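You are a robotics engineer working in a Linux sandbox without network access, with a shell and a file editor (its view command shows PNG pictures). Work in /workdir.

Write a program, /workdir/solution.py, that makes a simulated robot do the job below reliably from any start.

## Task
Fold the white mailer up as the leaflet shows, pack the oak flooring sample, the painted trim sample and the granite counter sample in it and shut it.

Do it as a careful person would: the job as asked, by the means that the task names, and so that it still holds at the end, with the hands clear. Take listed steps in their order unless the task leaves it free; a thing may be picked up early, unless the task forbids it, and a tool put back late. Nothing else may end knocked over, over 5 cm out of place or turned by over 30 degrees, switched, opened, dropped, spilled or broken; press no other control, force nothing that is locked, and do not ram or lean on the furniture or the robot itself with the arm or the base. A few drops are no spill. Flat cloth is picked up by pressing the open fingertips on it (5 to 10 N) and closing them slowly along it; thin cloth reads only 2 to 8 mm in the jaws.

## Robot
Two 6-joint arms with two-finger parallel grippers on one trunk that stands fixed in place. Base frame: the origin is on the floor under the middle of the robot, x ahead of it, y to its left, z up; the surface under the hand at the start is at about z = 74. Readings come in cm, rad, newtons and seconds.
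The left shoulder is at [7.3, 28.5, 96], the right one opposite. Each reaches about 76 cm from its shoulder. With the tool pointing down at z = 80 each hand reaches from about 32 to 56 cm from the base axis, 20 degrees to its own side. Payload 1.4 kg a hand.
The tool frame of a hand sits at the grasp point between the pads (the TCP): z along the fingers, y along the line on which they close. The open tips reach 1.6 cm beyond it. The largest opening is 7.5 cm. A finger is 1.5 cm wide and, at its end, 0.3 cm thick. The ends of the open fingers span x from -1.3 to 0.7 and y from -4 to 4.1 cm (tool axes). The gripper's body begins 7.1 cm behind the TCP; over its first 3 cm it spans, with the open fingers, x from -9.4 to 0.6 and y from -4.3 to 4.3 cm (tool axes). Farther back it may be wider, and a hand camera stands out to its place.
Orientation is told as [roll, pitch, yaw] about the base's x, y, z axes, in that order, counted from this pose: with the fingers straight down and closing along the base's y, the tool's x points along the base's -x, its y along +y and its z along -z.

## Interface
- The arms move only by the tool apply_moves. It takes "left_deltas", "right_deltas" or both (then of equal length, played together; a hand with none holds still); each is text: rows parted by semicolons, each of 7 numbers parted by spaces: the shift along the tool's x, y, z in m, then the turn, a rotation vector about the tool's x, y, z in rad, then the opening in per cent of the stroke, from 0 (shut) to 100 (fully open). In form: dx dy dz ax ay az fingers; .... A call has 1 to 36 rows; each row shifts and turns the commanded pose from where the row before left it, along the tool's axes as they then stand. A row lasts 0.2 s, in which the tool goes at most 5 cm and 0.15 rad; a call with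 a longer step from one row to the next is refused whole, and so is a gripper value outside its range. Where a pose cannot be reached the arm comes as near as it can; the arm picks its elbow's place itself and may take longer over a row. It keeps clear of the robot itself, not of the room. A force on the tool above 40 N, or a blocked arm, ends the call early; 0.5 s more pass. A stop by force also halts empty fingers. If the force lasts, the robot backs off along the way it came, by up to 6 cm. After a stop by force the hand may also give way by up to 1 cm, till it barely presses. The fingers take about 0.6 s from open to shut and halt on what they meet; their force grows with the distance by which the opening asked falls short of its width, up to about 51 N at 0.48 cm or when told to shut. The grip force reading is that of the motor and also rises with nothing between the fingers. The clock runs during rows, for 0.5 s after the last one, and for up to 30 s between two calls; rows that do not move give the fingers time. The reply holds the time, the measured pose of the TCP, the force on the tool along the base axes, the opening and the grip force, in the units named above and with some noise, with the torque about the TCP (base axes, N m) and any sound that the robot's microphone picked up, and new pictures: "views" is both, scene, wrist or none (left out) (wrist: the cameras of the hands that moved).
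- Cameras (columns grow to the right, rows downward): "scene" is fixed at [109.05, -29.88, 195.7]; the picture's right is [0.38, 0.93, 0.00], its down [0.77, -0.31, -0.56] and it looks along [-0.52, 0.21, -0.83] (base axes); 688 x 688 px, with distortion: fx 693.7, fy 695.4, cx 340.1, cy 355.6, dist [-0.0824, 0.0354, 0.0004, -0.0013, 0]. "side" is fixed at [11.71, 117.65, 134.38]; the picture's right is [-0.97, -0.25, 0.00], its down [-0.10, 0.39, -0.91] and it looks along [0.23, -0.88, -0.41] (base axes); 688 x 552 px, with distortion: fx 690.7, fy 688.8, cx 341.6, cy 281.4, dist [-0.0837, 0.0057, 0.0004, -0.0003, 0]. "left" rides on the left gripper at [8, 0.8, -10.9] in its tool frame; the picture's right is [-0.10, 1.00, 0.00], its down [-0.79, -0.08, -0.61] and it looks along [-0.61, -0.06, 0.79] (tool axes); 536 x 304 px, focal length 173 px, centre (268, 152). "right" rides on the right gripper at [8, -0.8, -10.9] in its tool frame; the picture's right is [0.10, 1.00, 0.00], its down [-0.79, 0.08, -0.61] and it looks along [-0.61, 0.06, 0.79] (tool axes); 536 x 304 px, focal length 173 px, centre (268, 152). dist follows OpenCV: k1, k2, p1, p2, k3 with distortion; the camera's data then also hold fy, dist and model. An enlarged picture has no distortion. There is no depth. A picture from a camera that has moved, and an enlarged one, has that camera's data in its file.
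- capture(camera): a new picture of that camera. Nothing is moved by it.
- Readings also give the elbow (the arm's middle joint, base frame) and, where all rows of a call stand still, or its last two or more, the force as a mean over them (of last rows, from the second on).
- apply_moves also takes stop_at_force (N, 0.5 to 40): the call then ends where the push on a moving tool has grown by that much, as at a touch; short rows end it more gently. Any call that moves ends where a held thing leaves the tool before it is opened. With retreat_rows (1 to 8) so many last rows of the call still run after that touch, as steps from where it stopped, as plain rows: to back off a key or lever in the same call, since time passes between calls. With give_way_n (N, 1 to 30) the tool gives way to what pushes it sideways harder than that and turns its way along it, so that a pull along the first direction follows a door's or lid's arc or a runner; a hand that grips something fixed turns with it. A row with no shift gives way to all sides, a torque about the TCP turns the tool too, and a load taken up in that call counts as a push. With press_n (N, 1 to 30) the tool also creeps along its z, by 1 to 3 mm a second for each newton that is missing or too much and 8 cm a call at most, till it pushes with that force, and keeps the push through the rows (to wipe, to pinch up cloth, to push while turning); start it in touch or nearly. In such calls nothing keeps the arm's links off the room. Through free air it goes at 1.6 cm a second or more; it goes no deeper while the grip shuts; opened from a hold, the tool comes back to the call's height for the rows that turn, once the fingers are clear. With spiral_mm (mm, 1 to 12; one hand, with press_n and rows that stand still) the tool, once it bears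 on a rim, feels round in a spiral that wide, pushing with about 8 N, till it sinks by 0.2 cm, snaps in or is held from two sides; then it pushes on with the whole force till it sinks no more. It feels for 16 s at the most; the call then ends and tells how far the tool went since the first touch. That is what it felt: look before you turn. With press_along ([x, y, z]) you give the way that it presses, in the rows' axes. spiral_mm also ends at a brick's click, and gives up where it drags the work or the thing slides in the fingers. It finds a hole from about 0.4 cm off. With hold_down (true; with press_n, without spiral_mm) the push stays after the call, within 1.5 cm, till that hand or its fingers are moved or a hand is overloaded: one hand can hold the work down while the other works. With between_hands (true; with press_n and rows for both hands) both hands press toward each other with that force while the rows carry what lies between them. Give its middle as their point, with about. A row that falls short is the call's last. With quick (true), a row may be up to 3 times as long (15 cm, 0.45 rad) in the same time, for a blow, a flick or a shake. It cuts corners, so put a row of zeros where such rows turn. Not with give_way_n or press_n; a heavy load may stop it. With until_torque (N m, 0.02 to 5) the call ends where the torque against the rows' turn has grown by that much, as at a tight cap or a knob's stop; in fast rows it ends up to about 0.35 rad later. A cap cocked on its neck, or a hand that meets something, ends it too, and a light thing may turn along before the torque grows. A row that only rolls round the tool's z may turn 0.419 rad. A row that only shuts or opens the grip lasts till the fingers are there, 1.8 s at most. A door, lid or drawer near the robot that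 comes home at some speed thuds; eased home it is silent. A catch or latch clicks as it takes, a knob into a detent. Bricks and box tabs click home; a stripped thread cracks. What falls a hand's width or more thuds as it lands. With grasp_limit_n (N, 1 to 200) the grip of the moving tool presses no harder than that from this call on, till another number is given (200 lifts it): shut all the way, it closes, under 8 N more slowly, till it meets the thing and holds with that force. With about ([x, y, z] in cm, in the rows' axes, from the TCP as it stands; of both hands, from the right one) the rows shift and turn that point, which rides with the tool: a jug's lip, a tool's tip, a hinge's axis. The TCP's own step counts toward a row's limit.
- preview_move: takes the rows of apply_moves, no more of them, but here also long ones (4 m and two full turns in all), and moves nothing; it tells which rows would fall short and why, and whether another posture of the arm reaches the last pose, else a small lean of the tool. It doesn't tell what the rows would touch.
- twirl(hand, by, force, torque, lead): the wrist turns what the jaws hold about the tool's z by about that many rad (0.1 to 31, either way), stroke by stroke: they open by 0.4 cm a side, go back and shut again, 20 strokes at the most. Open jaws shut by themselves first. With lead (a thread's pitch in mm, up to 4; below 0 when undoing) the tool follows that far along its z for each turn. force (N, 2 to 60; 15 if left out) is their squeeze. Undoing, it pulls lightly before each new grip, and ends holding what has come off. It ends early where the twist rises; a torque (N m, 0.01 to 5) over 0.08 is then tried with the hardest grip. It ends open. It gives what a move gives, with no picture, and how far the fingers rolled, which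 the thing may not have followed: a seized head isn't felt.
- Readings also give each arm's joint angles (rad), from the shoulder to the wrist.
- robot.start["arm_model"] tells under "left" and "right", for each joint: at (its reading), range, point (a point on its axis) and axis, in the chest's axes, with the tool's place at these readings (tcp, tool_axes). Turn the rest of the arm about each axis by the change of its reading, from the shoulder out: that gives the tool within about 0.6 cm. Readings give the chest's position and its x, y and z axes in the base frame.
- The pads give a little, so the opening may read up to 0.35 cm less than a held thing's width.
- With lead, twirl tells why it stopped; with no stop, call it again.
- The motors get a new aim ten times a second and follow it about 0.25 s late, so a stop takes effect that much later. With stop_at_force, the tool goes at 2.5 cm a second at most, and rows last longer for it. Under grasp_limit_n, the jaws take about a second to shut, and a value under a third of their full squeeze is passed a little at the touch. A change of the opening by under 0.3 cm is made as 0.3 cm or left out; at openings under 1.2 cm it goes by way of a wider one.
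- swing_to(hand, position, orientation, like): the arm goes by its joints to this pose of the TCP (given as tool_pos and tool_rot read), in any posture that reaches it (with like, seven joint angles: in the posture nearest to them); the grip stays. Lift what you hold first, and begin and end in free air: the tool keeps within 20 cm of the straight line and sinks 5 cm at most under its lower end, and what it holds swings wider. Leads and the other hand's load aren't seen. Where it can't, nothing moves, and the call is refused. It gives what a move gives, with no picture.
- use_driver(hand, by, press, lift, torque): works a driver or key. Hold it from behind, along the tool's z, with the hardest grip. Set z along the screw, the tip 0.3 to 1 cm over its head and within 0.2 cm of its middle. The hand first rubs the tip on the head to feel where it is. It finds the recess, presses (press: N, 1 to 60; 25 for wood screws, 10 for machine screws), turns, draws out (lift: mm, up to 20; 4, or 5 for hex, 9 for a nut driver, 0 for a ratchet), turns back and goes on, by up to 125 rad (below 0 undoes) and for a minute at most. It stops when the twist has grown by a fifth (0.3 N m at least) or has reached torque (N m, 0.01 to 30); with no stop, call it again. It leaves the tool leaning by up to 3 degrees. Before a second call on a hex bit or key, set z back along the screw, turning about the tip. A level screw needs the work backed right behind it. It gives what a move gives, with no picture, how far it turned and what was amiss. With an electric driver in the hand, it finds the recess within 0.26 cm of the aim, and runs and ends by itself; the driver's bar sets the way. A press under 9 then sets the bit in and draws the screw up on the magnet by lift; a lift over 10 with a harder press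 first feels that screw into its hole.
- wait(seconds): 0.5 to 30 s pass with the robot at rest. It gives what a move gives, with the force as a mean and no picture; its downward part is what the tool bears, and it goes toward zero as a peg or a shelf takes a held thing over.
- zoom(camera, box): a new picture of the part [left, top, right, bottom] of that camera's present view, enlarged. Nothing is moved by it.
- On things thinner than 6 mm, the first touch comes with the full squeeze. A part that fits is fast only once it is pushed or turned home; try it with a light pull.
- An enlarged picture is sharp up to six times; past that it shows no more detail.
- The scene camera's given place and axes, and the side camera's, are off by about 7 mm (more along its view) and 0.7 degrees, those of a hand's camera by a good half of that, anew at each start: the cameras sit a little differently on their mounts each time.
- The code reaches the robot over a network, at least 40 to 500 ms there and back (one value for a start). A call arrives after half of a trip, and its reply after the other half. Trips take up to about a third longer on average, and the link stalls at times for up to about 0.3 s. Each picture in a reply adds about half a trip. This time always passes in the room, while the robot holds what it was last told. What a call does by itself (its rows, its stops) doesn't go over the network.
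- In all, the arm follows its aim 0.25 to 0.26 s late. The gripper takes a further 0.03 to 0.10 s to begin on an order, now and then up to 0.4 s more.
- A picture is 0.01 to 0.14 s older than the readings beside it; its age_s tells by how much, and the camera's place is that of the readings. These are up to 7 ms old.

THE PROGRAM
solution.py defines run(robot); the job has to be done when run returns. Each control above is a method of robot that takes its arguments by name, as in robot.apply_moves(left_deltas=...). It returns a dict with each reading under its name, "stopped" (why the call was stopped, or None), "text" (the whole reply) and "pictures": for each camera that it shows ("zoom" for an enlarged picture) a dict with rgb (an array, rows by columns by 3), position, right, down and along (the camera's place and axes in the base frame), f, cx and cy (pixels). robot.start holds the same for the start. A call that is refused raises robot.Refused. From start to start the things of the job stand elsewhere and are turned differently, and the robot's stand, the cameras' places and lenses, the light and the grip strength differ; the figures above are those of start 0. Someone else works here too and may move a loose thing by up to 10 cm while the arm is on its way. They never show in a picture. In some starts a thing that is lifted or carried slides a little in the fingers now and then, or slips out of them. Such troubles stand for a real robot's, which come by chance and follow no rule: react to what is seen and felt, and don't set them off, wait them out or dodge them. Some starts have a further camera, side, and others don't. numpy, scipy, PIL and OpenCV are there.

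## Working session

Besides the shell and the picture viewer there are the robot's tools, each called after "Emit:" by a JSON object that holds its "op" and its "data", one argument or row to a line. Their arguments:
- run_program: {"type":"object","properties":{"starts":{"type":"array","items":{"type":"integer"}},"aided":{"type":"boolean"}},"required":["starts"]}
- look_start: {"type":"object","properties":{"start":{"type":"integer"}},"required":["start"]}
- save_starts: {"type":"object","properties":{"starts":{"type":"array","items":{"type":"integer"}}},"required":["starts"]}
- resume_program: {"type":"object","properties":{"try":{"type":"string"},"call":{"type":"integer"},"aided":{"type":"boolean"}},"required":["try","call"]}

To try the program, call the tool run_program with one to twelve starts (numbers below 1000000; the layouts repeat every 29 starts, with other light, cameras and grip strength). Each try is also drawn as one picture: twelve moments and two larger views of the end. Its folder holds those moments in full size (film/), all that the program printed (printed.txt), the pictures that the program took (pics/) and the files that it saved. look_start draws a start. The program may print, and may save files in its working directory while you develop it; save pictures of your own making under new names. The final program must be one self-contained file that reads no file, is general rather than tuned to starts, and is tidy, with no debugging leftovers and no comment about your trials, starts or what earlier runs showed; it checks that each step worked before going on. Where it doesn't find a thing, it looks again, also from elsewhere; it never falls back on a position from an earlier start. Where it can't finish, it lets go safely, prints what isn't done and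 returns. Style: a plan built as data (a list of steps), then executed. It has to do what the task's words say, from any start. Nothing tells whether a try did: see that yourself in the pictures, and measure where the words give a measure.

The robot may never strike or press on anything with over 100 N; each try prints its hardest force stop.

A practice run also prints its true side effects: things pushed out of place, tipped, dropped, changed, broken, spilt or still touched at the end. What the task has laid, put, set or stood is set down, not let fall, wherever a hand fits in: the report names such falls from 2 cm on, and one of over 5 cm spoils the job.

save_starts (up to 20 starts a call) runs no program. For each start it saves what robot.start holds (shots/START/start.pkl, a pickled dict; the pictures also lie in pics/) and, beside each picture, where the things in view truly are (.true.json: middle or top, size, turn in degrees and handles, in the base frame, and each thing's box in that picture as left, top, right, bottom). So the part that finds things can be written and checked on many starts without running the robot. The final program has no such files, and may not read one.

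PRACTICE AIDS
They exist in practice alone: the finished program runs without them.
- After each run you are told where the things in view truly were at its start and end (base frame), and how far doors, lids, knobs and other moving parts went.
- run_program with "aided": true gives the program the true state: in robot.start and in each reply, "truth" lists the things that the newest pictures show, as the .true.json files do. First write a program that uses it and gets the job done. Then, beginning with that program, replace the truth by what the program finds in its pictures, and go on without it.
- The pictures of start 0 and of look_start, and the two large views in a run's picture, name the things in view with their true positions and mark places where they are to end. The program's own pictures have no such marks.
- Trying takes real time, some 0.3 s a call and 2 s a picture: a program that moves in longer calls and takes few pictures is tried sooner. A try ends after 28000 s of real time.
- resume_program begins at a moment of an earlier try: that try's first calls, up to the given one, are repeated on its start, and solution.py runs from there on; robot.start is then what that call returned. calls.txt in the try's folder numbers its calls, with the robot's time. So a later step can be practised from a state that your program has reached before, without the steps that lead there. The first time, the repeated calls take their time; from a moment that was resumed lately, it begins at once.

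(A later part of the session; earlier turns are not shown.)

```bash
cd /workdir/dev; cat src/50_steps.py | sed -n 1,330p
```

```text
# ---------------------------------------------------------------- the steps

HANDLE = 56


class Job(Tidier):
    """Each step goes on from the state that it finds, and ends by checking its result."""

    def __init__(self, robot):
        super().__init__(robot)
        self.locked = set()

    def lay_out_blank(self, slack=2.5):
        """Has the flat blank at the place for the folding, with room round it."""
        if self.attempt > 1:
            self.locate(*SAMPLES)
            self.make_room()
        for go in range(7):
            if apart(self.eyes.place, self.work) < (1 + go / 8 if go else slack):
                return
            self.slide_blank()
        raise Trouble("the blank does not follow the fingers")

    def slide_blank(self):
        """Drags the blank by a fingertip on each side."""
        def path(side, at, turn):
            return [self.key(side, (*at, CARD), turn, push=-8 * Z, pace=2, place=place) for place in places]

        def stance(side):
            stances = [((along, 13), tool(heading, lean)) for along in (0, 4, -4) for heading, lean in ((-65, 10), (-90, 10), (-40, 25))]
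            return max(stances, key=lambda choice: min(1, self.ease(side, *path(side, *choice)[::len(places) - 1])))

        count = 3 + int(apart(self.eyes.place, self.work) / 1.2)
        places = way(self.eyes.place, self.work, count)
        stances = {side: stance(side) for side in SIDES}
        self.reach({side: self.press_keys(side, *stances[side], 8)[0] for side in SIDES})
        places, paths = way(self.eyes.place, self.work, count), {}
        for side in SIDES:
            keys = path(side, *stances[side])
            pulled = [key._replace(push=key.push + 6.5 * unit(key.position - last.position + 1e-6)) for last, key in zip(keys, keys[1:])]
            eased = keys[-1]._replace(push=np.zeros(3))
            paths[side] = [*self.press_keys(side, *stances[side], 8)[1:], *pulled, pulled[-1], eased, eased,
                           eased._replace(position=eased.position + 5 * Z)]
        self.rig.move(paths)
        self.eyes.expect_at(0.25 * places[0] + 0.75 * self.work)
        self.look()

    def fold_back_ear(self, side):
        """Lifts a back ear and lays it over, so that it comes to rest upright."""
        self.lay_out_blank()
        if self.eyes.angle("back ear", side) < 26:
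            self.lift_edge(side, (8.4 - 0.5 * (self.attempt % 3), 9), 4.85)
            self.look(side, back_ear=(35, 22))
            require(self.eyes.angle("back ear", side) > 26, "the ear stays down")
        turn, hinge = tool(0, 12, 25), vec(8.4, 9, 0.15)
        self.arrive(side, self.key(side, hinge + (0, 6, 6), turn), 7)
        self.move(side, self.key(side, hinge + (0, 6, 1), turn, pace=2),
                  *self.crease(side, hinge, Y, Z, 3.6, turn, 30, 172, 1.6, 2, 1.2), self.key(side, hinge + (0, 0, 8), turn))
        self.look(side, back_ear=(78, 22))
        require(self.eyes.angle("back ear", side) > 72, "the ear springs back")

    def lift_inner_wall(self, side):
        if self.eyes.inner_rise(side) < 25:
            self.lay_out_blank()
            self.lift_edge(side, (0, 16.9), 6.9)
            self.look(side, wall_top=(16, 8), inner_wall=(20, 20))
            require(self.eyes.inner_rise(side) > 25, "the inner wall stays down")

    def flap_key(self, side, angle, along, gap, pitch=0, slide=0, **more):
        """The key with the jaws on an inner wall that stands at an angle, with the floor tipped about its front crease."""
        tip, hinge = about(Y, -pitch), vec(-5.4, 0, 0.15)
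        at = vec(2, 16.9 + along * cos(angle), 0.4 + along * sin(angle))
        return self.key(side, hinge + tip @ (at - hinge) + slide * X, tip @ tool(0, 0, 90 - angle), gap, **more)

    def take_inner_wall(self, side):
        def by_edge(beyond, **more):
            return self.key(side, edge - beyond * turn[:, 2], turn, 4.5, **more)

        rise, turn = max(self.eyes.inner_rise(side), 33), tool(0, 0, 90 - HANDLE)
        edge = vec(2, 16.9 + 6.9 * cos(rise), 0.3 + 6.9 * sin(rise))
        self.arrive(side, by_edge(3), 11)
        self.move(side, by_edge(-1.6, pace=1.6), self.flap_key(side, HANDLE, 3.2, 4.5, pace=1),
                  *[self.flap_key(side, HANDLE, 2.4, 0)] * 3, self.flap_key(side, HANDLE, 2.4, 0, push=-2 * Z), grasp_limit_n=60)
        require(self.arms[side].gap > 0.12, "the inner wall is not in the jaws")

    def crease_front_wall(self):
        """Tips the floor forward by a side flap, so that the table bends the front wall."""
        side = SIDES[self.attempt % 4 < 2]
        self.lift_inner_wall(side)
        self.lay_out_blank()
        self.take_inner_wall(side)
        self.travel({-side: self.rest_key(-side)})
        most = 49.4 - self.eyes.place[0]
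        keys = [self.flap_key(side, HANDLE, 2.4, 0, pitch, min(most, 3 * sin(2 * pitch) + 33 * (1 - cos(pitch))), push=-3 * Z, pace=1.8)
                for pitch in np.linspace(0, 72, 13)]
        ending = [self.flap_key(side, 42, along, gap, 0, 0.7) for along, gap in ((2.4, 0), (2.4, 3), (2.4, 3), (9.5, 3))]
        self.move(side, *keys, *keys[-1:] * 7, *keys[::-1], *ending)
        self.eyes.expect_at(self.eyes.place + (0.7, 0, 0))
        self.look(side, front_wall=(27, 14), wall_top=(12, 8), inner_wall=(28, 13))
        require(self.eyes.angle("front wall") > 20, "the front wall stays down")

    def wall_key(self, side, height, gap, **more):
        """The key with the jaws over the upright front wall's top edge."""
        return self.key(side, (-5.4, 5.3, height), tool(-90, 41), gap, **more)

    def stand_front_wall(self):
        """Bends the front wall well past upright with the near finger's pad, so that it stays standing."""
        def key(angle, shift=(0, 0, 0), force=3, pace=1.4):
            ray, onward = vec(-cos(angle), 0, sin(angle)), vec(sin(angle), 0, cos(angle))
            at = vec(-5.4, 5, 0.15) + (7.06 * ray - 2 * Z if angle < 90 else 5.06 * ray) - 0.15 * onward + shift
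            return self.key(LEFT, at, tool(-90, 30), np.interp(angle, (45, 110), (7, 3.2)), -1,
                            push=force * (onward - np.interp(angle, (40, 70), (1, 0)) * ray), pace=pace)

        if self.eyes.angle("front wall") < 20:
            self.crease_front_wall()
        self.lay_out_blank()
        start = max(self.eyes.angle("front wall"), 27)
        self.arrive(LEFT, key(start, (-1.3, 0, 6), 0, 3), 10, ((4.2, 4), tool(-10, 5, 24), 21))
        self.move(LEFT, key(start, (-1.3, 0, 0), 0, 2), key(start, force=0), *map(key, np.linspace(start, 145, 8)), *[key(145)] * 3)
        on_ears = self.tip(LEFT, -1)[2]
        for force in range(14, 32, 2):
            self.move(LEFT, *[key(145)._replace(push=force * self.frame(LEFT)[0] @ vec(0.3, 0, -0.95))] * 3)
            if on_ears - self.tip(LEFT, -1)[2] > 1.1:
                break
        self.rig.wait(4)
        self.move(LEFT, key(145), key(145), key(130, force=0), key(100, force=0), self.wall_key(LEFT, 5.4, 5, pace=1.5))
        for side in SIDES:
            self.expect(side, front_ear=(-32, 18))
        self.look(front_wall=(88, 20))
        require(self.eyes.angle("front wall") > 86 - 3 * self.attempt, "the front wall springs back")

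    def hold_front_wall(self, side):
        if self.holding(side, "front wall"):
            return
        if np.linalg.norm(self.arms[side].key.position - self.wall_key(side, 5.4, 5).position) > 1.5:
            self.reach({side: self.wall_key(side, 10, 5)})
        self.move(side, self.wall_key(side, 5.4, 5, pace=2), *[self.wall_key(side, 5.4, 0)] * 2,
                  self.wall_key(side, 5.4, 0, push=-7 * Z), grasp_limit_n=40)
        self.note_hold(side, "front wall", 0.12, 0.6)
        self.expect(side, front_wall=(90, 3))

    def fold_front_ear(self, side):
        self.hold_front_wall(-side)
        turn, hinge = tool(-90, 46, 8), vec(-5.7, 9, 4.2)
        start = min(0, self.eyes.angle("front ear", side))
        behind = hinge + about(Z, -start) @ vec(-2.3, 3.4, 0)
        self.reach({side: self.key(side, behind + 6 * Z, turn)})
        self.move(side, self.key(side, behind, turn, pace=2),
                  *self.crease(side, hinge, Y, X, 3.4, turn, start, 160, 2.0, 1.5), self.key(side, hinge + (3, 3, 6), turn))
        self.look(side, front_ear=(80, 25))
        require(self.eyes.angle("front ear", side) > 72, "the ear springs back")

    def take_back_ear(self, side):
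        def key(gap, back=0, **more):
            wall, turn = self.eyes.angle("back wall"), tool(0, 5)
            at = vec(5.4, 9, 0.15) + about(Y, -wall) @ vec(4.2, 0, 2.3)
            return self.key(side, at - back * turn[:, 2], turn, gap, **more)

        self.reach({side: key(4, 5)})
        self.move(side, key(4, 4), key(4, pace=1.5), key(0), key(0), grasp_limit_n=60)
        self.note_hold(side, "back ear", 0.12, 0.6)

    def swing_back_wall(self, side, goal):
        """Turns the back wall to an angle by the ear in the jaws."""
        def key(angle):
            turn = about(-axes[:, 1] * side, angle - wall)
            return Key(hinge + turn @ (held.position - hinge), turn @ held.turn, 0, -(3 + angle / 20) * Z, 1)

        wall, held, (axes, origin) = self.eyes.angle("back wall"), self.arms[side].key, self.frame(side)
        hinge = origin + axes @ vec(5.4, 0, 0.15)
        self.move(side, *map(key, np.linspace(wall, goal, 2 + int(abs(goal - wall) / 7))))
        self.look(back_wall=(goal, 5))

    def raise_back_wall(self):
        """Takes the back wall up hand over hand by its ears, and leaves the right hand holding it."""
        if not self.holding(RIGHT, "back ear"):
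            if not self.holding(LEFT, "back ear"):
                self.hold_front_wall(RIGHT)
                self.take_back_ear(LEFT)
                self.swing_back_wall(LEFT, 48)
            self.take_back_ear(RIGHT)
            self.carry(SIDES, self.bench)
        if LEFT in self.holds:
            self.release(LEFT)
            self.move(LEFT, self.scoop_key(LEFT, 24, 12, 10, 48, pace=4))
        if abs(self.eyes.angle("back wall") - 90) > 4:
            self.swing_back_wall(RIGHT, 90)
        require(self.holding(RIGHT, "back ear") and abs(self.eyes.angle("back wall") - 90) < 5, "the back wall is not upright")

    def scoop_key(self, side, y, z, lean, bank, gap=0, pace=1.2, **more):
        """The key with the inner finger's tip at a point of the side's cross-section."""
        return self.key(side, (0.8, y, z), about(X, -bank) @ tool(0, lean), gap, -1, pace=pace, **more)

    def raise_side(self, side):
        """Lifts the outer wall by the foot of the inner one, gets under it and pushes it upright."""
        def by_foot(angle):
            ray = vec(0, cos(angle), sin(angle))
            return self.scoop_key(side, *(vec(0, 9.33, 0.15) + 8.1 * ray)[1:], 10, 48, push=-3 * ray)

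        if self.eyes.angle("outer wall", side) < 18:
            edge = 16.9 + 6.9 * cos(max(25, self.eyes.inner_rise(side)))
            self.reach({side: self.scoop_key(side, edge + 2.5, 3.5, 10, 48)}, 10)
            self.move(side, self.scoop_key(side, edge + 1, 0.9, 10, 48), self.scoop_key(side, 18.6, 0.8, 10, 48),
                      *map(by_foot, (5, 15, 25, 35, 45, 55, 65, 65)),
                      self.scoop_key(side, 17.5, 5.5, 10, 48), self.scoop_key(side, 18, 1.6, 10, 48))
            self.look(side, outer_wall=(22, 13))
            require(self.eyes.angle("outer wall", side) > 12, "the side wall stays down")
        else:
            self.reach({side: self.scoop_key(side, 22, 3.5, 10, 48)}, 14)
            self.move(side, self.scoop_key(side, 18, 1.6, 10, 48))
        self.move(side, *(self.scoop_key(side, *point) for point in (
            (15.2, 1.2, 10, 48), (14.7, 3.7, 16, 56), (13.6, 6.8, 24, 64, 3), (11.8, 10, 34, 64, 6.4),
            (8.8, 10.9, 42, 58, 7), (6, 10, 42, 50, 6.4))))
        self.look(side, outer_wall=(78, 25), wall_top=(self.eyes.angle("wall top", side) + 5, 8),
                  inner_wall=(self.eyes.angle("inner wall", side) + 15, 15))
        require(self.eyes.angle("outer wall", side) > 55, "the side wall has not come up")

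    def ridge_key(self, side, z, gap, force=0, **more):
        """The key with the jaws astride a rolled side and the palm toward its ridge."""
        return self.key(side, (1.5, 9, z), tool(0, 42), gap, push=-force * Z, **more)._replace(lever=vec(0.6, 0, -5.6))

    def seat_side(self, side):
        """Squeezes the inner wall over its slots and presses the ridge down in a light grip, till both tabs click home."""
        def press(gap, force, rows=1):
            return [self.ridge_key(side, 2.2, gap, force, pace=1)] * rows

        def home():
            return self.rig.clicks - before >= 2

        before = self.rig.clicks
        self.expect(side, outer_wall=(70, 20), wall_top=(45, 15), inner_wall=(85, 20))
        self.move(side, self.ridge_key(side, 3.2, 3, pace=1), *press(2.6, 4), grasp_limit_n=60)
        for force, grip in ((4, 5), (12, 3), (0, 8), (18, 2), (8, 5), (15, 10)):
            self.move(side, *press(0, force, 7), grasp_limit_n=60)
            self.move(side, *press(0, force, 2), *press(0, 20, 7), grasp_limit_n=grip)
            if not home():
                self.move(side, *press(1.4, 20, 4))
            if home():
                break
            self.move(side, *press(2.4, 19, 5), *press(2.4, 8), grasp_limit_n=60)
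        require(home(), "the tabs do not click home")
        self.locked.add(side)
        self.move(side, *press(2, 22, 4), *press(2, 12), *press(0, 12, 4), grasp_limit_n=25)
        self.note_hold(side, "side", 0.5, 1.5)

    def hold_side(self, side):
        if not self.holding(side, "side"):
            self.reach({side: self.ridge_key(side, 9, 3)}, 11)
            self.move(side, self.ridge_key(side, 3.5, 3, pace=1.5), *[self.ridge_key(side, 3.5, 0)] * 3,
                      self.ridge_key(side, 3.5, 0, 6), grasp_limit_n=25)
            self.note_hold(side, "side", 0.5, 1.5)

    def lock_side(self, side):
        """Rolls a side over both ears and locks it, while the other hand holds the mailer."""
        if side in self.locked:
            return
        if -side in self.locked:
            self.hold_side(-side)
        else:
            self.raise_back_wall()
        self.raise_side(side)
        self.move(side, *(self.scoop_key(side, y, z, 42, bank, gap) for y, z, bank, gap in (
            (4.8, 8.3, 34, 5.8), (4.4, 6.3, 16, 5.4), (5.2, 4.6, 5, 4.4))))
        self.look(side, outer_wall=(90, 5), wall_top=(27, 10), inner_wall=(100, 10))
        self.seat_side(side)
        self.look(side, outer_wall=(90, 2), wall_top=(87, 2), inner_wall=(93, 2), front_ear=(90, 2), back_ear=(90, 2))

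    def place_box(self, slack=3):
        """Has the open box standing free, where both hands reach it."""
        if apart(self.eyes.place, self.bench) > slack:
            if not self.holds:
                self.hold_side(self.side_of(self.eyes.place))
            self.carry(list(self.holds), self.bench)
        if self.holds:
            self.release(*SIDES)
            self.look()
        require(min(self.eyes.angle("outer wall", side) for side in SIDES) > 75, "a side has come open")

    def lies_in_box(self, name):
        """Whether a sample that has left the jaws over the box is nowhere on the table."""
        return name in self.survey(name) or (np.abs(seen_from(self.eyes.place, self.eyes.samples[name][:2])) < (6, 9)).all()

    def lay_in(self, name):
        grip = self.hover(name, PACKING_LEANS)
        if grip is None:
            self.shift(name, self.needed_room())
            raise Trouble("the %s lies awkwardly" % name)
        require(apart(self.eyes.place, self.bench) < 4, "the box has been moved")
        beside = grip._replace(place=vec(*placed((-1, 20 * grip.side), self.eyes.place), self.eyes.place[2]))
        self.grasp(name, grip)
        self.convey(name, grip.side, *self.skim(grip, beside))
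        self.rig.settle(grip.side)
        self.look()
        require(apart(self.eyes.place, self.bench) < 4, "the box has been moved")
        above, inside = (grip._replace(place=self.eyes.place, bank=bank) for bank in (16, 8))
        beside, gap = beside._replace(bank=16), SAMPLES[name].width + 0.5
        self.convey(name, grip.side, self.grip_key(beside, 9, 0))
        self.over_box = True
        self.convey(name, grip.side, self.grip_key(above, 9, 0), self.grip_key(above, 5, 0, pace=1.8))
        self.set_down(name, inside, CARD + THICKNESS * (len(SAMPLES) - len(self.eyes.samples)), gap)
        self.move(grip.side, self.grip_key(inside, 4.5, gap, pace=2), self.grip_key(above, 6.5, gap, pace=2),
                  self.grip_key(above, 9, gap), self.grip_key(beside, 9, gap))

    def pack(self, name):
        """Lays a sample in the box, on top of those that are there."""
        self.place_box()
        if not (self.over_box and self.lies_in_box(name)):
            self.over_box = False
            self.lay_in(name)
        self.over_box = False
        del self.eyes.samples[name]

    def on_lid(self, tilt, bend, beyond, y):
        """A point on the tuck, or for `beyond` below 0 on the lid, with the lid tilted forward from upright."""
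        angle = tilt + bend * (beyond > 0)
        hinge = vec(5.4, y, 7.2)
        return hinge + 10.39 * vec(-sin(tilt), 0, cos(tilt)) + beyond * vec(-sin(angle), 0, cos(angle))

    def lid_tilt(self):
        return self.eyes.angle("back wall") + self.eyes.angle("lid") - 90

    def hold_lid(self, side):
        """Clamps the lid's edge together with the flat wing beside it."""
        def clamp(tilt, y, gap, **more):
            return self.key(side, self.on_lid(tilt, 0, -6.3, y), about(Y, -tilt) @ tool(-89, 73), gap, **more)

        self.reach({side: clamp(self.lid_tilt(), 16, 5), -side: self.wing_key(-side, -15, 10, 1)}, 14)
        tilt = self.lid_tilt()
        self.move(side, clamp(tilt, 7.2, 5, pace=2), *[clamp(tilt, 7.2, 0)] * 3, clamp(0, 7.2, 0, push=-5 * Z), grasp_limit_n=200)
        self.note_hold(side, "lid", 0.12, 0.6)
```

```bash
cd /workdir/dev; cat src/50_steps.py | sed -n 330,480p; cat src/60_plan.py; cat src/40_hands.py
```

```text
        self.note_hold(side, "lid", 0.12, 0.6)
        self.look(lid=(0, 4))

    def wing_key(self, side, angle, radius, gap, **more):
        """The key with the jaws' front finger at an angle round a wing's hinge."""
        turn, height = tool(np.interp(angle, (60, 140), (-78, -89)), 70), np.interp(angle, (100, 150), (12.2, 11.4))
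        return self.key(side, (5.4 - radius * sin(angle), 8.2 + radius * cos(angle), height), turn, gap, -1, **more)

    def watch_key(self, side):
        """The key from which a hand's camera sees the standing lid's flaps."""
        return self.key(side, (-1, 17, 21), tool(-75, 62), 6)

    def sweep(self, side, key, goals, force):
        """Pushes a flap of the lid from angle to angle, harder while the finger lags; a hand that holds the lid pushes back."""
        def braced(key):
            return held._replace(push=-key.push * (1, 1, 0.5), lever=held.turn.T @ (key.position - held.position))

        held, least, most, stage = self.arms[-side].key, 0.75 * force, 1.7 * force, 0
        for _ in range(len(goals) + 4):
            keys = [key(angle, force) for angle in (goals[stage] - 10, goals[stage])]
            self.rig.move({side: keys, **({-side: list(map(braced, keys))} if -side in self.holds else {})})
            lag = (keys[-1].position - self.arms[side].pose()[0]) @ unit(keys[-1].push)
            force, stage = np.clip(force + 1.3 * lag, least, most), stage + (lag < 1)
            if stage == len(goals):
                break
        return {-side: [held]}

    def pinch_wing(self, side):
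        """Sweeps a wing forward with one finger and squeezes it against the lid."""
        def key(angle, force):
            radius, gap = np.interp(angle, (60, 130), (4.3, 3.5)), np.interp(angle, (10, 35, 60, 85, 110, 130), (0, 2, 5, 6, 6, 5))
            return self.wing_key(side, angle, radius, gap, push=force * vec(-cos(angle), -sin(angle), 0), pace=1.2)

        if self.holding(side, "wing"):
            return
        start = self.wing_key(side, -15, 10, 1)
        if np.linalg.norm(self.arms[side].key.position - start.position) > 3:
            self.reach({side: start}, 14)
        behind = np.clip(self.eyes.angle("wing", side), -20, 0)
        self.move(side, self.wing_key(side, behind - 15, 8, 1), key(behind - 20, 0), key(5, 0))
        eased = self.sweep(side, key, (35, 65, 95, 125), 2.5)
        self.rig.move({side: [self.wing_key(side, 160, 3, 2.4, pace=1), *[self.wing_key(side, 174, 3, 0)] * 6], **eased}, grasp_limit_n=40)
        self.note_hold(side, "wing", 0.4, 1.5)
        self.expect(side, wing=(172, 3), lid=(0, 4))

    def fold_tuck(self):
        """Sweeps the tuck forward and down with one finger and squeezes it against the lid, which the right hand holds."""
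        def key(bend, radius, force=0, gap=None, aside=0, pace=1.4):
            turn = tool(np.interp(bend, (70, 130), (-80, -89)), 70)
            gap = np.interp(bend, (20, 80), (2, 6.6)) if gap is None else gap
            return self.key(LEFT, self.on_lid(0, bend, radius, aside + np.interp(bend, (100, 150), (3.6, 5.2))), turn, gap, -1,
                            push=force * vec(-cos(bend), 0, -sin(bend)), pace=pace)

        if not self.holding(RIGHT, "wing"):
            self.place_box(6)
            if self.eyes.angle("wing", LEFT) < 45:
                self.hold_lid(LEFT)
            self.pinch_wing(RIGHT)
        self.release(LEFT)
        self.carry((RIGHT,), self.bench)
        behind = min(0, self.lid_tilt() * 3.4 + self.eyes.angle("tuck")) - 25
        self.reach({LEFT: key(behind, 5.2, aside=9, pace=3)}, 20)
        self.move(LEFT, key(behind, 5.2, pace=2), key(-5, 5.2))
        eased = self.sweep(LEFT, lambda bend, force: key(bend, np.interp(bend, (20, 100), (5, 3.7)), force), (25, 50, 75, 100, 125), 6)
        self.rig.move({LEFT: [key(145, 3.4, 3, 3.4, pace=0.8), key(165, 3, 1, 1.4, pace=0.8), *[key(174, 2.8, 0, 0)] * 20], **eased},
                      grasp_limit_n=30)
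        pinched = 0.4 < self.arms[LEFT].gap < 3.8
        self.move(LEFT, key(150, 3.4, 0, 3.5), key(120, 4.4, 0, 6), key(80, 5, 0, 6), key(80, 5, 0, 6, 11, 3), self.watch_key(LEFT))
        self.look(tuck=(82, 12) if pinched else (60, 30))
        require(self.eyes.angle("tuck") > (60 if pinched else 74), "the tuck springs back")

    def fold_wings(self):
        for side in (RIGHT, LEFT):
            self.pinch_wing(side)
        self.rig.wait(3)
        self.holds.clear()
        self.rig.move({side: [self.wing_key(side, 130, 3.4, 5, pace=1.5), self.wing_key(side, 90, 4, 6), self.wing_key(side, 30, 9, 6),
                              self.watch_key(side)] for side in SIDES})
        for side in SIDES:
            self.expect(side, wing=(100, 13))
        self.look()
        require(min(self.eyes.angle("wing", side) for side in SIDES) > 65, "a wing springs back")

    def lid_key(self, tilt, roll, lean, gap=FULL_GAP, **more):
        """The key with the back finger on the lid's outside."""
        turn = tool(-78, lean) @ about(Z, roll)
        return self.key(LEFT, self.on_lid(tilt, 0, -3.3, 5.3) + 0.15 * Z - 0.55 * turn[:, 0], turn, gap, 1, **more)

    def lower_lid(self):
        """Brings the lid down with one finger on its back, while the other steers the tuck in behind the front wall."""
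        def straddle(tilt, bend, down=3.3, y=5.3, slack=0, **more):
            ends = self.on_lid(tilt, bend, -3.3, y), self.on_lid(tilt, bend, down, y)
            fingers, span = tool(-78, 70)[:, 2], ends[0] - ends[1]
            span = span - Y * (span @ fingers) / fingers[1]
            turn = np.column_stack([cross(unit(span), fingers), unit(span), fingers])
            gap = min(FULL_GAP, np.linalg.norm(span) + 0.35 + slack)
            return self.key(LEFT, sum(ends) / 2 - (0.55 + slack / 2) * turn[:, 0], turn, gap, **more)

        beside = {LEFT: straddle(self.lid_tilt(), self.eyes.angle("tuck"), y=13, slack=2), RIGHT: self.wing_key(RIGHT, 30, 14, 6)}
        self.reach(beside, 9)
        tilt, bend = self.lid_tilt(), self.eyes.angle("tuck")
        self.move(LEFT, straddle(tilt, bend, slack=2, pace=2), straddle(tilt, bend))
        force, stages = 4.5, [((12, 100), (24, 110)), ((36, 116), (46, 120, 3.2)), ((56, 122, 3), (64, 122, 2.7))]
        for _ in range(6):
            keys = [straddle(*point, pace=1, push=force * vec(-0.25, 0, -1)) for point in stages[0]]
            self.move(LEFT, *keys)
            lag = self.arms[LEFT].pose()[0][2] - keys[-1].position[2]
            self.expect(LEFT, lid=(stages[0][-1][0], 7), tuck=(stages[0][-1][1], 10))
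            self.eyes.look()
            force = np.clip(force + 1.5 * lag, 2, 10)
            stages = stages[1:] if lag < 0.7 else [stages[0][-1:]] + stages[1:]
            if not stages:
                break
        down = dict(pace=0.8, push=-force * Z)
        self.move(LEFT, straddle(71, 114, 2.2, **down), self.lid_key(76, 10, 66, 5.5, **down),
                  self.lid_key(83, -5, 58, **down), self.lid_key(90, -10, 45, **down))

    def shut_lid(self):
        if self.lid_tilt() < 72:
            self.lower_lid()
        else:
            self.reach({LEFT: self.lid_key(50, -10, 45)}, 14)
            self.move(LEFT, self.lid_key(90, -10, 45, pace=1))
        self.move(LEFT, *[self.lid_key(90, -10, 45, push=-12 * Z)] * 10, self.lid_key(90, -10, 45),
                  self.key(LEFT, (-3, 8, 14), tool(-78, 45), FULL_GAP, pace=1.5))
        self.expect(LEFT, lid=(85, 22), tuck=(92, 8))
        self.rest(14)
        self.look()
        require(self.lid_tilt() > 78, "the lid springs up")

    def back_off(self, give_up=False):
        """Takes the hands that hold nothing, or both, away from the work, and sees how things stand."""
        self.put_back()
        if give_up:
            self.release(*SIDES)
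        for side, arm in self.arms.items():
            if not self.holding(side, self.holds.get(side, "nothing")):
                self.holds.pop(side, None)
                if arm.key.position[2] < TABLE + 22:
                    self.let_go(side, min(FULL_GAP, arm.gap + (0.8 if arm.gap > 4 else 2.5)), 4 * Z - 5 * arm.key.turn[:, 2])
        if not (give_up or self.eyes.look() or self.holds):
            self.locate()


# ---------------------------------------------------------------- the plan

Step = namedtuple("Step", "what action arguments tries", defaults=[(), 4])

PLAN = [
    Step("find the mailer and the samples", Job.choose_places, tries=2),
    Step("make room for the folding", Job.make_room, tries=6),
    Step("lay out the blank", Job.lay_out_blank, (1,)),
    Step("crease the left back ear", Job.fold_back_ear, (LEFT,), 8),
    Step("crease the left inner wall", Job.lift_inner_wall, (LEFT,), 8),
    Step("crease the right back ear", Job.fold_back_ear, (RIGHT,), 8),
    Step("crease the right inner wall", Job.lift_inner_wall, (RIGHT,), 8),
    Step("stand the front wall up", Job.stand_front_wall, tries=6),
    Step("fold the right front ear in", Job.fold_front_ear, (RIGHT,)),
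    Step("fold the left front ear in", Job.fold_front_ear, (LEFT,)),
    Step("raise the back wall", Job.raise_back_wall),
    Step("roll the left side over and lock it", Job.lock_side, (LEFT,)),
    Step("roll the right side over and lock it", Job.lock_side, (RIGHT,)),
    Step("stand the box free", Job.place_box, (1,)),
    *(Step("pack the " + name, Job.pack, (name,), 6) for name in SAMPLES),
    Step("fold the tuck", Job.fold_tuck),
    Step("fold the wings", Job.fold_wings),
    Step("shut the lid", Job.shut_lid),
]


def perform(job, step, troubles):
    """Tries a step till its check holds; gives what was last amiss, or None."""
    for job.attempt in range(step.tries):
        try:
            if job.attempt:
                job.back_off()
            return step.action(job, *step.arguments)
        except troubles as trouble:
            amiss = str(trouble)
    return amiss


def run(robot):
    job, troubles = Job(robot), (Trouble, robot.Refused)
    for number, step in enumerate(PLAN):
        amiss = perform(job, step, troubles)
        if amiss:
            perform(job, Step("let go", Job.back_off, (True,), 2), troubles)
            print("Could not %s: %s. Not done: %s." % (step.what, amiss, "; ".join(left.what for left in PLAN[number:])))
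            return
    print("The mailer is folded, packed and shut.")
# ---------------------------------------------------------------- moves in the mailer's frame

def tool(heading=0, lean=0, bank=0):
    """A turn of the left tool: about the vertical, then fingers forward, then fingers toward its right."""
    return about(Z, heading) @ about(Y, -lean) @ about(X, -bank) @ DOWN


def moved(key, start, end):
    """The key as it lies once the mailer has gone from one place to another."""
    turn = about(Z, end[2] - start[2])
    return key._replace(position=vec(*end[:2], 0) + turn @ (key.position - vec(*start[:2], 0)), turn=turn @ key.turn)


def apart(place, other):
    return np.linalg.norm((place - other) * (1, 1, 0.25))


BEAM = corners(13, np.arange(-38, 39, 1.5), (85, 88.5, 92))
HAND_BOXES = np.array([((-2.5, -1, -0.4), (0.6, 1, 1.6)), ((-5, -1.5, -2.5), (0.6, 1.5, -0.4)),
                       ((-9.4, -2.1, -5.6), (0.6, 2.1, -3.5)), ((-9.4, -4.3, -7.8), (0.6, 4.3, -5.6)),
                       ((-8, -3.2, -27), (-1.2, 3.2, -7.8)), ((-2, -1.8, -13), (9.8, 1.8, -10.6))])


def clearance(key, points):
    """How near the hand at a key comes to any of the points."""
    local = ((points - key.position) @ key.turn)[:, None]
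    low, high = (HAND_BOXES[:, end] + way * key.gap / 2 * np.outer(np.arange(6) < 3, Y) for end, way in ((0, -1), (1, 1)))
    return np.linalg.norm(np.maximum(0, np.maximum(low - local, local - high)), axis=2).min(initial=99)


BASE = np.zeros(3)
LOOKOUTS = (((35, 36, 25), 0, 10), ((30, 14, 24), 0, 0), ((26, 42, 24), 30, 0), ((36, 22, 26), 0, 22))
LETTING_GO = {"front wall": (3, (0, 3, 6)), "back ear": (3, (-1, 0, 6)), "side": (3, (-2, 0, 8)),
              "lid": (3, (0, 11, 3)), "wing": (5, (0, 11, 2))}


class Hands:
    """The moves that the steps are made of."""

    def __init__(self, robot):
        self.rig = Rig(robot)
        self.arms, self.eyes = self.rig.arms, Eyes(self.rig)
        self.holds, self.attempt = {}, 0

    def frame(self, side, place=None):
        """The matrix and origin that take the mailer's frame, mirrored for the right side, to the base."""
        x, y, heading = self.eyes.place if place is None else place
        return about(Z, heading) @ np.diag([1, side, 1]), vec(x, y, TABLE)

    def key(self, side, at, turn, gap=0, finger=0, push=(0, 0, 0), pace=3, place=None):
        """The key with the fingertips' middle (or the pad of finger +1 or -1) at a point."""
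        axes, origin = self.frame(side, place)
        position = origin + axes @ (vec(*at) - turn @ (FINGERTIP + finger * gap / 2 * Y))
        return Key(position, axes @ turn @ np.diag([1, side, 1]), gap, axes @ vec(*push), pace)

    def tip(self, side, finger=0):
        """Where the fingertips have got to."""
        arm, (axes, origin) = self.arms[side], self.frame(side)
        position, turn = arm.pose()
        return axes.T @ (position + turn @ (FINGERTIP + side * finger * arm.gap / 2 * Y) - origin)

    def ease(self, side, *keys):
        """The least room that the keys leave to the joints' limits and the robot's beam; below 0 where there is none."""
        return min(min(10 * self.arms[side].solve(key.position, key.turn)[1] - 0.7, clearance(key, BEAM) - 4.3) for key in keys)

    def expect(self, side, **creases):
        for name, (angle, spread) in creases.items():
            self.eyes.expect(sided(side, name.replace("_", " ")), angle, spread)

    def look(self, side=None, **creases):
        """Looks, with the creases just worked at about (angle, spread). A mailer that is held can't have gone astray."""
        self.expect(side, **creases)
        require(self.eyes.look() or self.holds, "the mailer is not to be seen")

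    def move(self, side, *keys, **options):
        self.rig.move({side: keys}, **options)

    def route(self, side, key, height):
        """Keys that go up to the height, swing over and come down to the key."""
        arm = self.arms[side]
        start, end = (k._replace(position=vec(*k.position[:2], max(k.position[2], TABLE + height + 1.6)),
                                 push=np.zeros(3), pace=4) for k in (arm.key, key))
        return [arm.key._replace(push=np.zeros(3))] * 2 * bool(arm.key.push.any()) + [start] + arm.swing(start, end) + [key]

    def travel(self, keys, height=9):
        """Brings the hands to keys in free air."""
        self.release(*keys)
        paths = {side: self.route(side, key, height) for side, key in keys.items()}
        if len(paths) == 2:
            shifts = [key.position[1] - self.arms[side].key.position[1] for side, key in keys.items()]
            behind = RIGHT if sum(shifts) > 0 else LEFT
            paths[behind] = [self.arms[behind].key] * int(min(6, abs(sum(shifts)) / 4)) + paths[behind]
        self.rig.move(paths)
        for side in keys:
            self.rig.settle(side)

    def reach(self, keys, height=9):
        """Travels to keys by the mailer and looks; follows it if it has been moved meanwhile."""
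        before = self.eyes.place
        self.travel(keys, height)
        self.look()
        if apart(before, self.eyes.place) > 2:
            self.travel({side: moved(key, before, self.eyes.place) for side, key in keys.items()}, height)
            self.look()

    def rest_key(self, side):
        x, y, _ = self.eyes.place
        return self.key(side, (-11, 37, 16), tool(-10, 10), FULL_GAP, place=(max(x, 38), y, 0))

    def rest(self, height):
        self.travel({side: self.rest_key(side) for side in SIDES}, height)

    def survey(self, *names):
        """Looks over the table from one place after another for the mailer and these samples; gives those not found."""
        self.eyes.tables = []
        for number, (at, heading, lean) in enumerate(LOOKOUTS):
            self.travel({side: self.key(side, at, tool(heading, lean), FULL_GAP, place=BASE) for side in SIDES})
            missing = [] if self.eyes.survey() else ["mailer"]
            if number:
                missing += [name for name in names if not self.eyes.find(name, self.eyes.tables, vec(40, 0), 100)]
                if not missing:
                    break
        return missing

    def locate(self, *names):
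        missing = self.survey(*names)
        require(not missing, "no sight of the " + " and the ".join(missing))

    def let_go(self, side, gap, away):
        """Eases off where the hand stands, opens it and takes it away."""
        arm = self.arms[side]
        key = Key(*arm.pose(), arm.key.gap, np.zeros(3), 3)
        self.move(side, key, key._replace(gap=gap), key._replace(gap=gap), key._replace(gap=gap, position=key.position + away))

    def release(self, *sides):
        for side in sides:
            if side in self.holds:
                gap, away = LETTING_GO[self.holds.pop(side)]
                self.let_go(side, gap, self.frame(side)[0] @ away)

    def holding(self, side, part):
        return self.holds.get(side) == part and self.arms[side].gap > 0.12

    def note_hold(self, side, part, least, most):
        require(least < self.arms[side].gap < most, "the %s is not in the jaws" % part)
        self.holds[side] = part

    def carry(self, sides, place):
        """Takes the mailer to a place with the hands that grip it."""
        start = self.eyes.place
        self.rig.move({side: [moved(self.arms[side].key, start, on)._replace(push=-3 * Z, pace=1.2)
                              for on in np.linspace(start, place, 5)[1:]] for side in sides})
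        self.eyes.expect_at(place)
        self.look()

    def press_keys(self, side, at, turn, force):
        """The keys above a point of the flat card, on it and pressing on it."""
        return (self.key(side, (*at, 2.5), turn), self.key(side, (*at, CARD), turn, pace=0.8),
                self.key(side, (*at, CARD), turn, push=-force * Z))

    def arrive(self, side, key, height=9, hold=((4, 6), tool(-10, 5, 15), 20)):
        """Brings one hand to a key in free air, and the other down on the blank's floor unless it is there already."""
        other, (above, _, pressing) = self.arms[-side].key, self.press_keys(-side, *hold)
        if other.push.any() and np.linalg.norm(other.position - pressing.position) < 1.2:
            self.reach({side: key}, height)
        else:
            before = self.eyes.place
            self.reach({side: key, -side: above}, height)
            require(apart(before, self.eyes.place) < 2.5, "the blank has been moved")
            self.move(-side, *self.press_keys(-side, *hold)[1:])

    def lift_edge(self, side, hinge, width):
        """Presses a pad against a side flap's edge and swings it upright, while the other hand holds the blank.

        A short first stroke leaves the edge a little off the table, where the pad gets a sure purchase on it.
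        """
        def key(at, **more):
            return self.key(side, at, turn, 5.5, 1, **more)

        def preload():
            return [key(edge, push=-share * press * Y - 3.5 * Z, pace=0.8) for share in (0, 0.5, 1)]

        def swung(angle, load=1):
            ray, onward = vec(0, cos(angle), sin(angle)), vec(0, -sin(angle), cos(angle))
            push = np.interp(angle, (0, 10), (-1, 1.5)) * onward - np.interp(angle, (20, 60), (press, 3)) * ray
            return key(edge - width * Y + np.interp(angle, (70, 105), (width, width - 1)) * ray, push=load * push, pace=5)

        edge, press, turn = vec(*hinge, 0) + width * Y, 7.5, tool(0, 0, (11, 8, 14, 11, 6, 17)[self.attempt % 6])
        self.arrive(side, key(edge + 1.4 * Y + 2.6 * Z))
        self.move(side, key(edge + 1.4 * Y - 0.2 * Z, pace=1.4), key(edge + 1.4 * Y, push=-3 * Z), *preload())
        edge = self.tip(side, 1) - max(0, (self.tip(side, 1) - edge)[1] - 0.3) * Y
        self.move(side, *map(swung, (0, 5, 10, 16, 22)), swung(22, 0), key(edge + Y + Z), key(edge + Y),
                  key(edge + Y, push=-3 * Z), *preload(), *map(swung, (0, 7, 16, 32, 46, 61, 75, 90, 90, 90, 90)),
                  swung(90, 0), key(edge - width * Y + vec(0, 1.5, 14), pace=2))

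    def crease(self, side, hinge, flat, normal, radius, turn, start, end, dwell, force, overlap=0):
        """Keys that push a flap round its hinge with the shut fingers, keep it there and let it come back.

        While the flap is too low for the tips to get under it, its edge lies `overlap` up the fingers.
        """
        def key(angle, push, pace=1.4):
            ray, onward = cos(angle) * flat + sin(angle) * normal, cos(angle) * normal - sin(angle) * flat
            at = hinge + radius * ray - 0.6 * onward
            if overlap and turn[:, 2] @ onward < 0:
                at = at + overlap * (ray + turn[:, 2])
            return self.key(side, at, turn, push=push * onward, pace=pace)

        keys = [key(angle, force) for angle in np.linspace(start, end, 2 + int((end - start) / 20))]
        return keys + keys[-1:] * round(dwell / 0.2) + [key(end - 20, 0), key(end - 40, 0)]
```

```bash
cd /workdir/dev; cat cl.py lv.py; sed -n 1,200p ../runs/040_start20/log.txt | cut -c1-260 | tail -60
```

```text
"""cl.py RUN from to [keys]: per call readings and truth"""
from lv import *
rec,looks=load(sys.argv[1]); keys=sys.argv[4:]
np.set_printoptions(precision=1)
for n in range(int(sys.argv[2]),int(sys.argv[3])+1):
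    name,kw,r=rec[n]
    if 't' not in r: continue
    T={t['name'].replace('white mailer ',''):t for t in r.get('truth') or []}
    o=[]
    for k in keys:
        for m,t in T.items():
            if m.startswith(k): o.append('%s=%s'%(k,t['now'] if 'now' in t else '%s y%s%s'%(t['centre'],t['yaw'],' tilt%s'%t['tilt'] if t.get('tilt') else ''))); break
    print(n,'t%.0f'%r['t'],*['%s[%d] %s g%.2f F%s'%(h[0],kw[h+'_deltas'].count(';')+1,np.array(r[h+'_tool_pos']),r[h+'_gripper_width'],np.array(r[h+'_force'])) for h in('left','right') if h+'_deltas' in kw],*o)
"""lv.py RUN L# [L#...] : draws recorded looks"""
from vlib import *
def load(run): return pickle.load(open('/workdir/runs/%s/rec.pkl'%run,'rb'))
class Stub:
    def __init__(s,**k): s.__dict__.update(k)
def eyes_of(L):
    E=Eyes.__new__(Eyes); E.state,E.covariance=L['prior'][0].copy(),L['prior'][1].copy(); arms={}
    for s,(q,g) in L['arms'].items(): a=Arm.__new__(Arm); a.side,a.base,a.joints,a.gap=s,vec(6,30*s,96),q,g; a.key=Key(0,0,0 if 4.8<g<5.5 else g,0,0); arms[s]=a
    E.rig=Stub(arms=arms); E.views=[View(dict(rgb=cv2.imdecode(j,1),f=f,cx=c[0],cy=c[1]),p,ax,part,err) for j,f,c,p,ax,part,err in L['views']]; E.hide_arms(); return E
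def truth_at(rec,n):
    A={}; P=None
    for _,_,r in rec[:n+1]:
        for t in r.get('truth') or []:
            m=t['name']
            if m=='white mailer': P=vec(*t['centre'][:2],wrapped(t['yaw']+90))
            elif 'now' in t and m.startswith('white mailer'): A[m[13:].replace('lid wing','wing').replace('tuck flap','tuck')]=t['now']
    return P,vec(*[A.get(c,0) for c in CREASES])
if __name__=='__main__':
    ims=[]; run=None
    for a in sys.argv[1:]:
        if '_' in a: run=a; rec,looks=load(run); continue
        L=looks[int(a)]; ims+=draw(eyes_of(L).views,L['state'],run[4:]+' L'+a)
    sheet(ims)
== make room for the folding call 8 t8
  L2 c12 t13 find_sample<approach q0.92 [45.8  8.7 11. ] d [-0.2 -0.   0. ]
     find grani [ 50.  -24.9  16.4] d [-0.2  0.4 -1.6]
  L3 c21 t26 find_sample<shift q0.94 [45.9  8.6 11.1] d [-0.1 -0.1  0.1]
     find grani [ 49. -33.   0.] d [0.3 0.5 0. ]
  L4 c25 t31 find_sample<approach q0.94 [45.9  8.6 11.1] d [-0.1 -0.1  0.1]
     find paint [ 68.8 -13.   50. ] d [-0.   0.9  4. ]
  L5 c29 t38 find_sample<nudge q0.94 [45.9  8.6 11.1] d [-0.1 -0.1  0.1]
     find paint [ 63.2 -18.7  45. ] d [-0.   0.6  2. ]
  L6 c33 t42 find_sample<approach q0.93 [45.9  8.6 11. ] d [-0.1 -0.1  0. ]
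     find paint [ 63.2 -18.8  43.3] d [-0.   0.5  0.3]
  L7 c42 t56 find_sample<shift q0.94 [46.   8.6 11. ] d [-0.  -0.1  0. ]
     find paint [ 56.8 -25.    0. ] d [0.1 0.6 1. ]
== lay out the blank call 42 t56
  L8 c46 t63 reach<slide_blank q0.97 [45.8  8.8 11.1] d [-0.2  0.1  0.1]
  L9 c50 t70 slide_blank<lay_out_blank q0.85 [40.2  1.   3.1] d [-0.2  0.1  0.1]
  L10 c54 t74 reach<slide_blank q0.86 [40.2  0.9  3.1] d [-0.2  0.   0.1]
  L11 c58 t80 slide_blank<lay_out_blank q0.86 [38.8  0.3  2.7] d [-0.2  0.1  0.7]
== crease the left back ear call 58 t80
  L12 c62 t84 reach<arrive q0.93 [38.9  0.3  2.6] d [-0.1  0.1  0.6]
  L13 c68 t97 fold_back_ear q0.93 [39.   0.3  2.6] d [0.  0.1 0.6] lbe=42(42)
  L14 c72 t101 reach<arrive q0.91 [39.   0.3  2.5] d [0.  0.1 0.5]
  L15 c76 t108 fold_back_ear q0.91 [39.   0.2  2.6] d [0.  0.  0.6] lbe=91(90)
== crease the left inner wall call 76 t108
  L16 c80 t112 reach<arrive q0.93 [39.   0.4  2.5] d [0.  0.2 0.5]
  L17 c85 t123 lift_inner_wall q0.90 [39.   0.3  2.6] d [0.  0.1 0.6] lwt=15(11) liw=20(24)
== crease the right back ear call 85 t123
  L18 c89 t128 reach<arrive q0.87 [39.   0.3  2.6] d [-0.   0.1  0.6]
  L19 c95 t141 fold_back_ear q0.90 [38.9  0.3  2.6] d [-0.1  0.1  0.6] rbe=41(40)
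  L20 c99 t144 reach<arrive q0.89 [38.9  0.3  2.7] d [-0.1  0.1  0.7]
  L21 c103 t152 fold_back_ear q0.90 [38.9  0.3  2.7] d [-0.1  0.1  0.7] rbe=93(92)
== crease the right inner wall call 103 t152
  L22 c107 t156 reach<arrive q0.89 [38.9  0.3  2.7] d [-0.1  0.1  0.7]
  L23 c112 t167 lift_inner_wall q0.88 [38.8  0.3  2.5] d [-0.1  0.1  0.5] lwt=8(11) rwt=16(9) riw=16(23)
== stand the front wall up call 112 t167
  L24 c116 t171 reach<arrive q0.88 [38.8  0.3  2.5] d [-0.1  0.1  0.5] liw=27(24)
  L25 c123 t190 crease_front_wall<stand_front_wall q0.85 [39.3  0.8  2.6] d [-0.2  0.3  0.6] fw=26(26) riw=26(34)
  L26 c127 t196 reach<arrive q0.90 [39.3  1.   2.6] d [-0.2  0.5  0.6]
  L27 c139 t220 stand_front_wall q0.89 [39.3  1.   2.5] d [-0.2  0.5  0.5] fw=100(94) lfe=-47(-40) rfe=1(-40)
== fold the right front ear in call 139 t220
  L28 c144 t230 reach<fold_front_ear q0.89 [39.3  1.   2.5] d [-0.2  0.5  0.5] fw=91(90)
  L29 c148 t238 fold_front_ear q0.88 [39.3  1.   2.4] d [-0.2  0.5  0.4] rfe=16(-40)
  TROUBLE the ear springs back @ fold_front_ear call 148 | l tip [-5.4  5.3  5.5] gap 0.26 F [1.2 1.  8.3] | r tip [-2.6 12.  10.3] gap 0.00 F [-0.9  1.7 -2.6]
  L30 c152 t241 back_off q0.90 [39.2  1.   2.4] d [-0.3  0.5  0.4]
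== fold the right front ear in attempt 1 call 152 t241
  L31 c156 t245 reach<fold_front_ear q0.90 [39.2  1.   2.4] d [-0.3  0.5  0.4] rfe=-40(-40)
  L32 c160 t253 fold_front_ear q0.88 [39.2  1.   2.4] d [-0.3  0.5  0.4] rfe=19(-40)
  TROUBLE the ear springs back @ fold_front_ear call 160 | l tip [-5.4  5.3  5.5] gap 0.26 F [0.3 0.3 8.3] | r tip [-2.9 12.  10.3] gap 0.00 F [-0.8 -0.5 -3. ]
  L33 c164 t257 back_off q0.88 [39.2  1.   2.4] d [-0.3  0.5  0.4]
== fold the right front ear in attempt 2 call 164 t257
  L34 c168 t260 reach<fold_front_ear q0.90 [39.2  1.   2.4] d [-0.3  0.5  0.4] rfe=-40(-40)
  L35 c172 t269 fold_front_ear q0.88 [39.1  1.   2.3] d [-0.4  0.5  0.3] rfe=19(-40)
  TROUBLE the ear springs back @ fold_front_ear call 172 | l tip [-5.4  5.3  5.6] gap 0.26 F [1.  0.6 8.3] | r tip [-2.7 12.  10.4] gap 0.00 F [-1.7  1.4 -1.6]
  L36 c176 t273 back_off q0.88 [39.1  1.   2.3] d [-0.4  0.5  0.3]
== fold the right front ear in attempt 3 call 176 t273
  L37 c180 t276 reach<fold_front_ear q0.90 [39.1  1.1  2.3] d [-0.4  0.6  0.3] rfe=-40(-40)
  L38 c184 t284 fold_front_ear q0.87 [39.1  1.1  2.2] d [-0.4  0.6  0.2] rfe=22(-40)
  TROUBLE the ear springs back @ fold_front_ear call 184 | l tip [-5.4  5.3  5.6] gap 0.26 F [0.1 1.2 7.9] | r tip [-2.8 11.9 10.2] gap 0.00 F [ 2.9 -0.4 -1.1]
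== let go call 184 t284
END t293 calls 187
```

```bash
cd /workdir/dev; python3 cl.py 040_start20 139 160 "right front ear" "white mailer" ; python3 lv.py 040_start20 L28 L29 2>&1 | tail -3;  python3 lv.py 040_start20 28 29 | tail -3; ls ../runs/040_start20 ../runs/040_start20/film
```

```text
140 t224 l[6] [33.7  6.8 80.6] g0.26 F[-1.3  1.3  7. ] right front ear=-39.9 white mailer=[39.5, 0.5, 74.1] y-88.0
141 t230 r[21] [ 32.  -13.1  85.2] g0.00 F[ 2.1 -0.2 -1.2] right front ear=-39.9 white mailer=[39.5, 0.5, 74.2] y-88.0
145 t238 r[30] [ 37.5 -12.7  85.3] g0.00 F[-0.9  1.7 -2.6] right front ear=-40.1 white mailer=[39.5, 0.5, 74.2] y-88.0
149 t241 r[6] [ 38.2 -16.   93. ] g2.50 F[-2.3  0.8 -1.8] right front ear=-40.1 white mailer=[39.5, 0.5, 74.2] y-88.0
153 t245 r[5] [ 32.  -13.3  85.2] g0.00 F[ 2.3 -0.5  1.5] right front ear=-40.1 white mailer=[39.5, 0.5, 74.2] y-88.0
157 t253 r[30] [ 37.1 -12.8  85.3] g0.00 F[-0.8 -0.5 -3. ] right front ear=-40.1 white mailer=[39.5, 0.5, 74.2] y-88.0
    L=looks[int(a)]; ims+=draw(eyes_of(L).views,L['state'],run[4:]+' L'+a)
            ~~~^^^
ValueError: invalid literal for int() with base 10: 'L28'
../runs/040_start20:
calls.txt
film
film.png
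log.txt
pics
printed.txt
rec.pkl
solution.py
states.pkl

../runs/040_start20/film:
00_0s.png
01_21s.png
02_38s.png
03_53s.png
04_79s.png
05_97s.png
06_123s.png
07_152s.png
08_188s.png
09_211s.png
10_253s.png
11_293s.png
```

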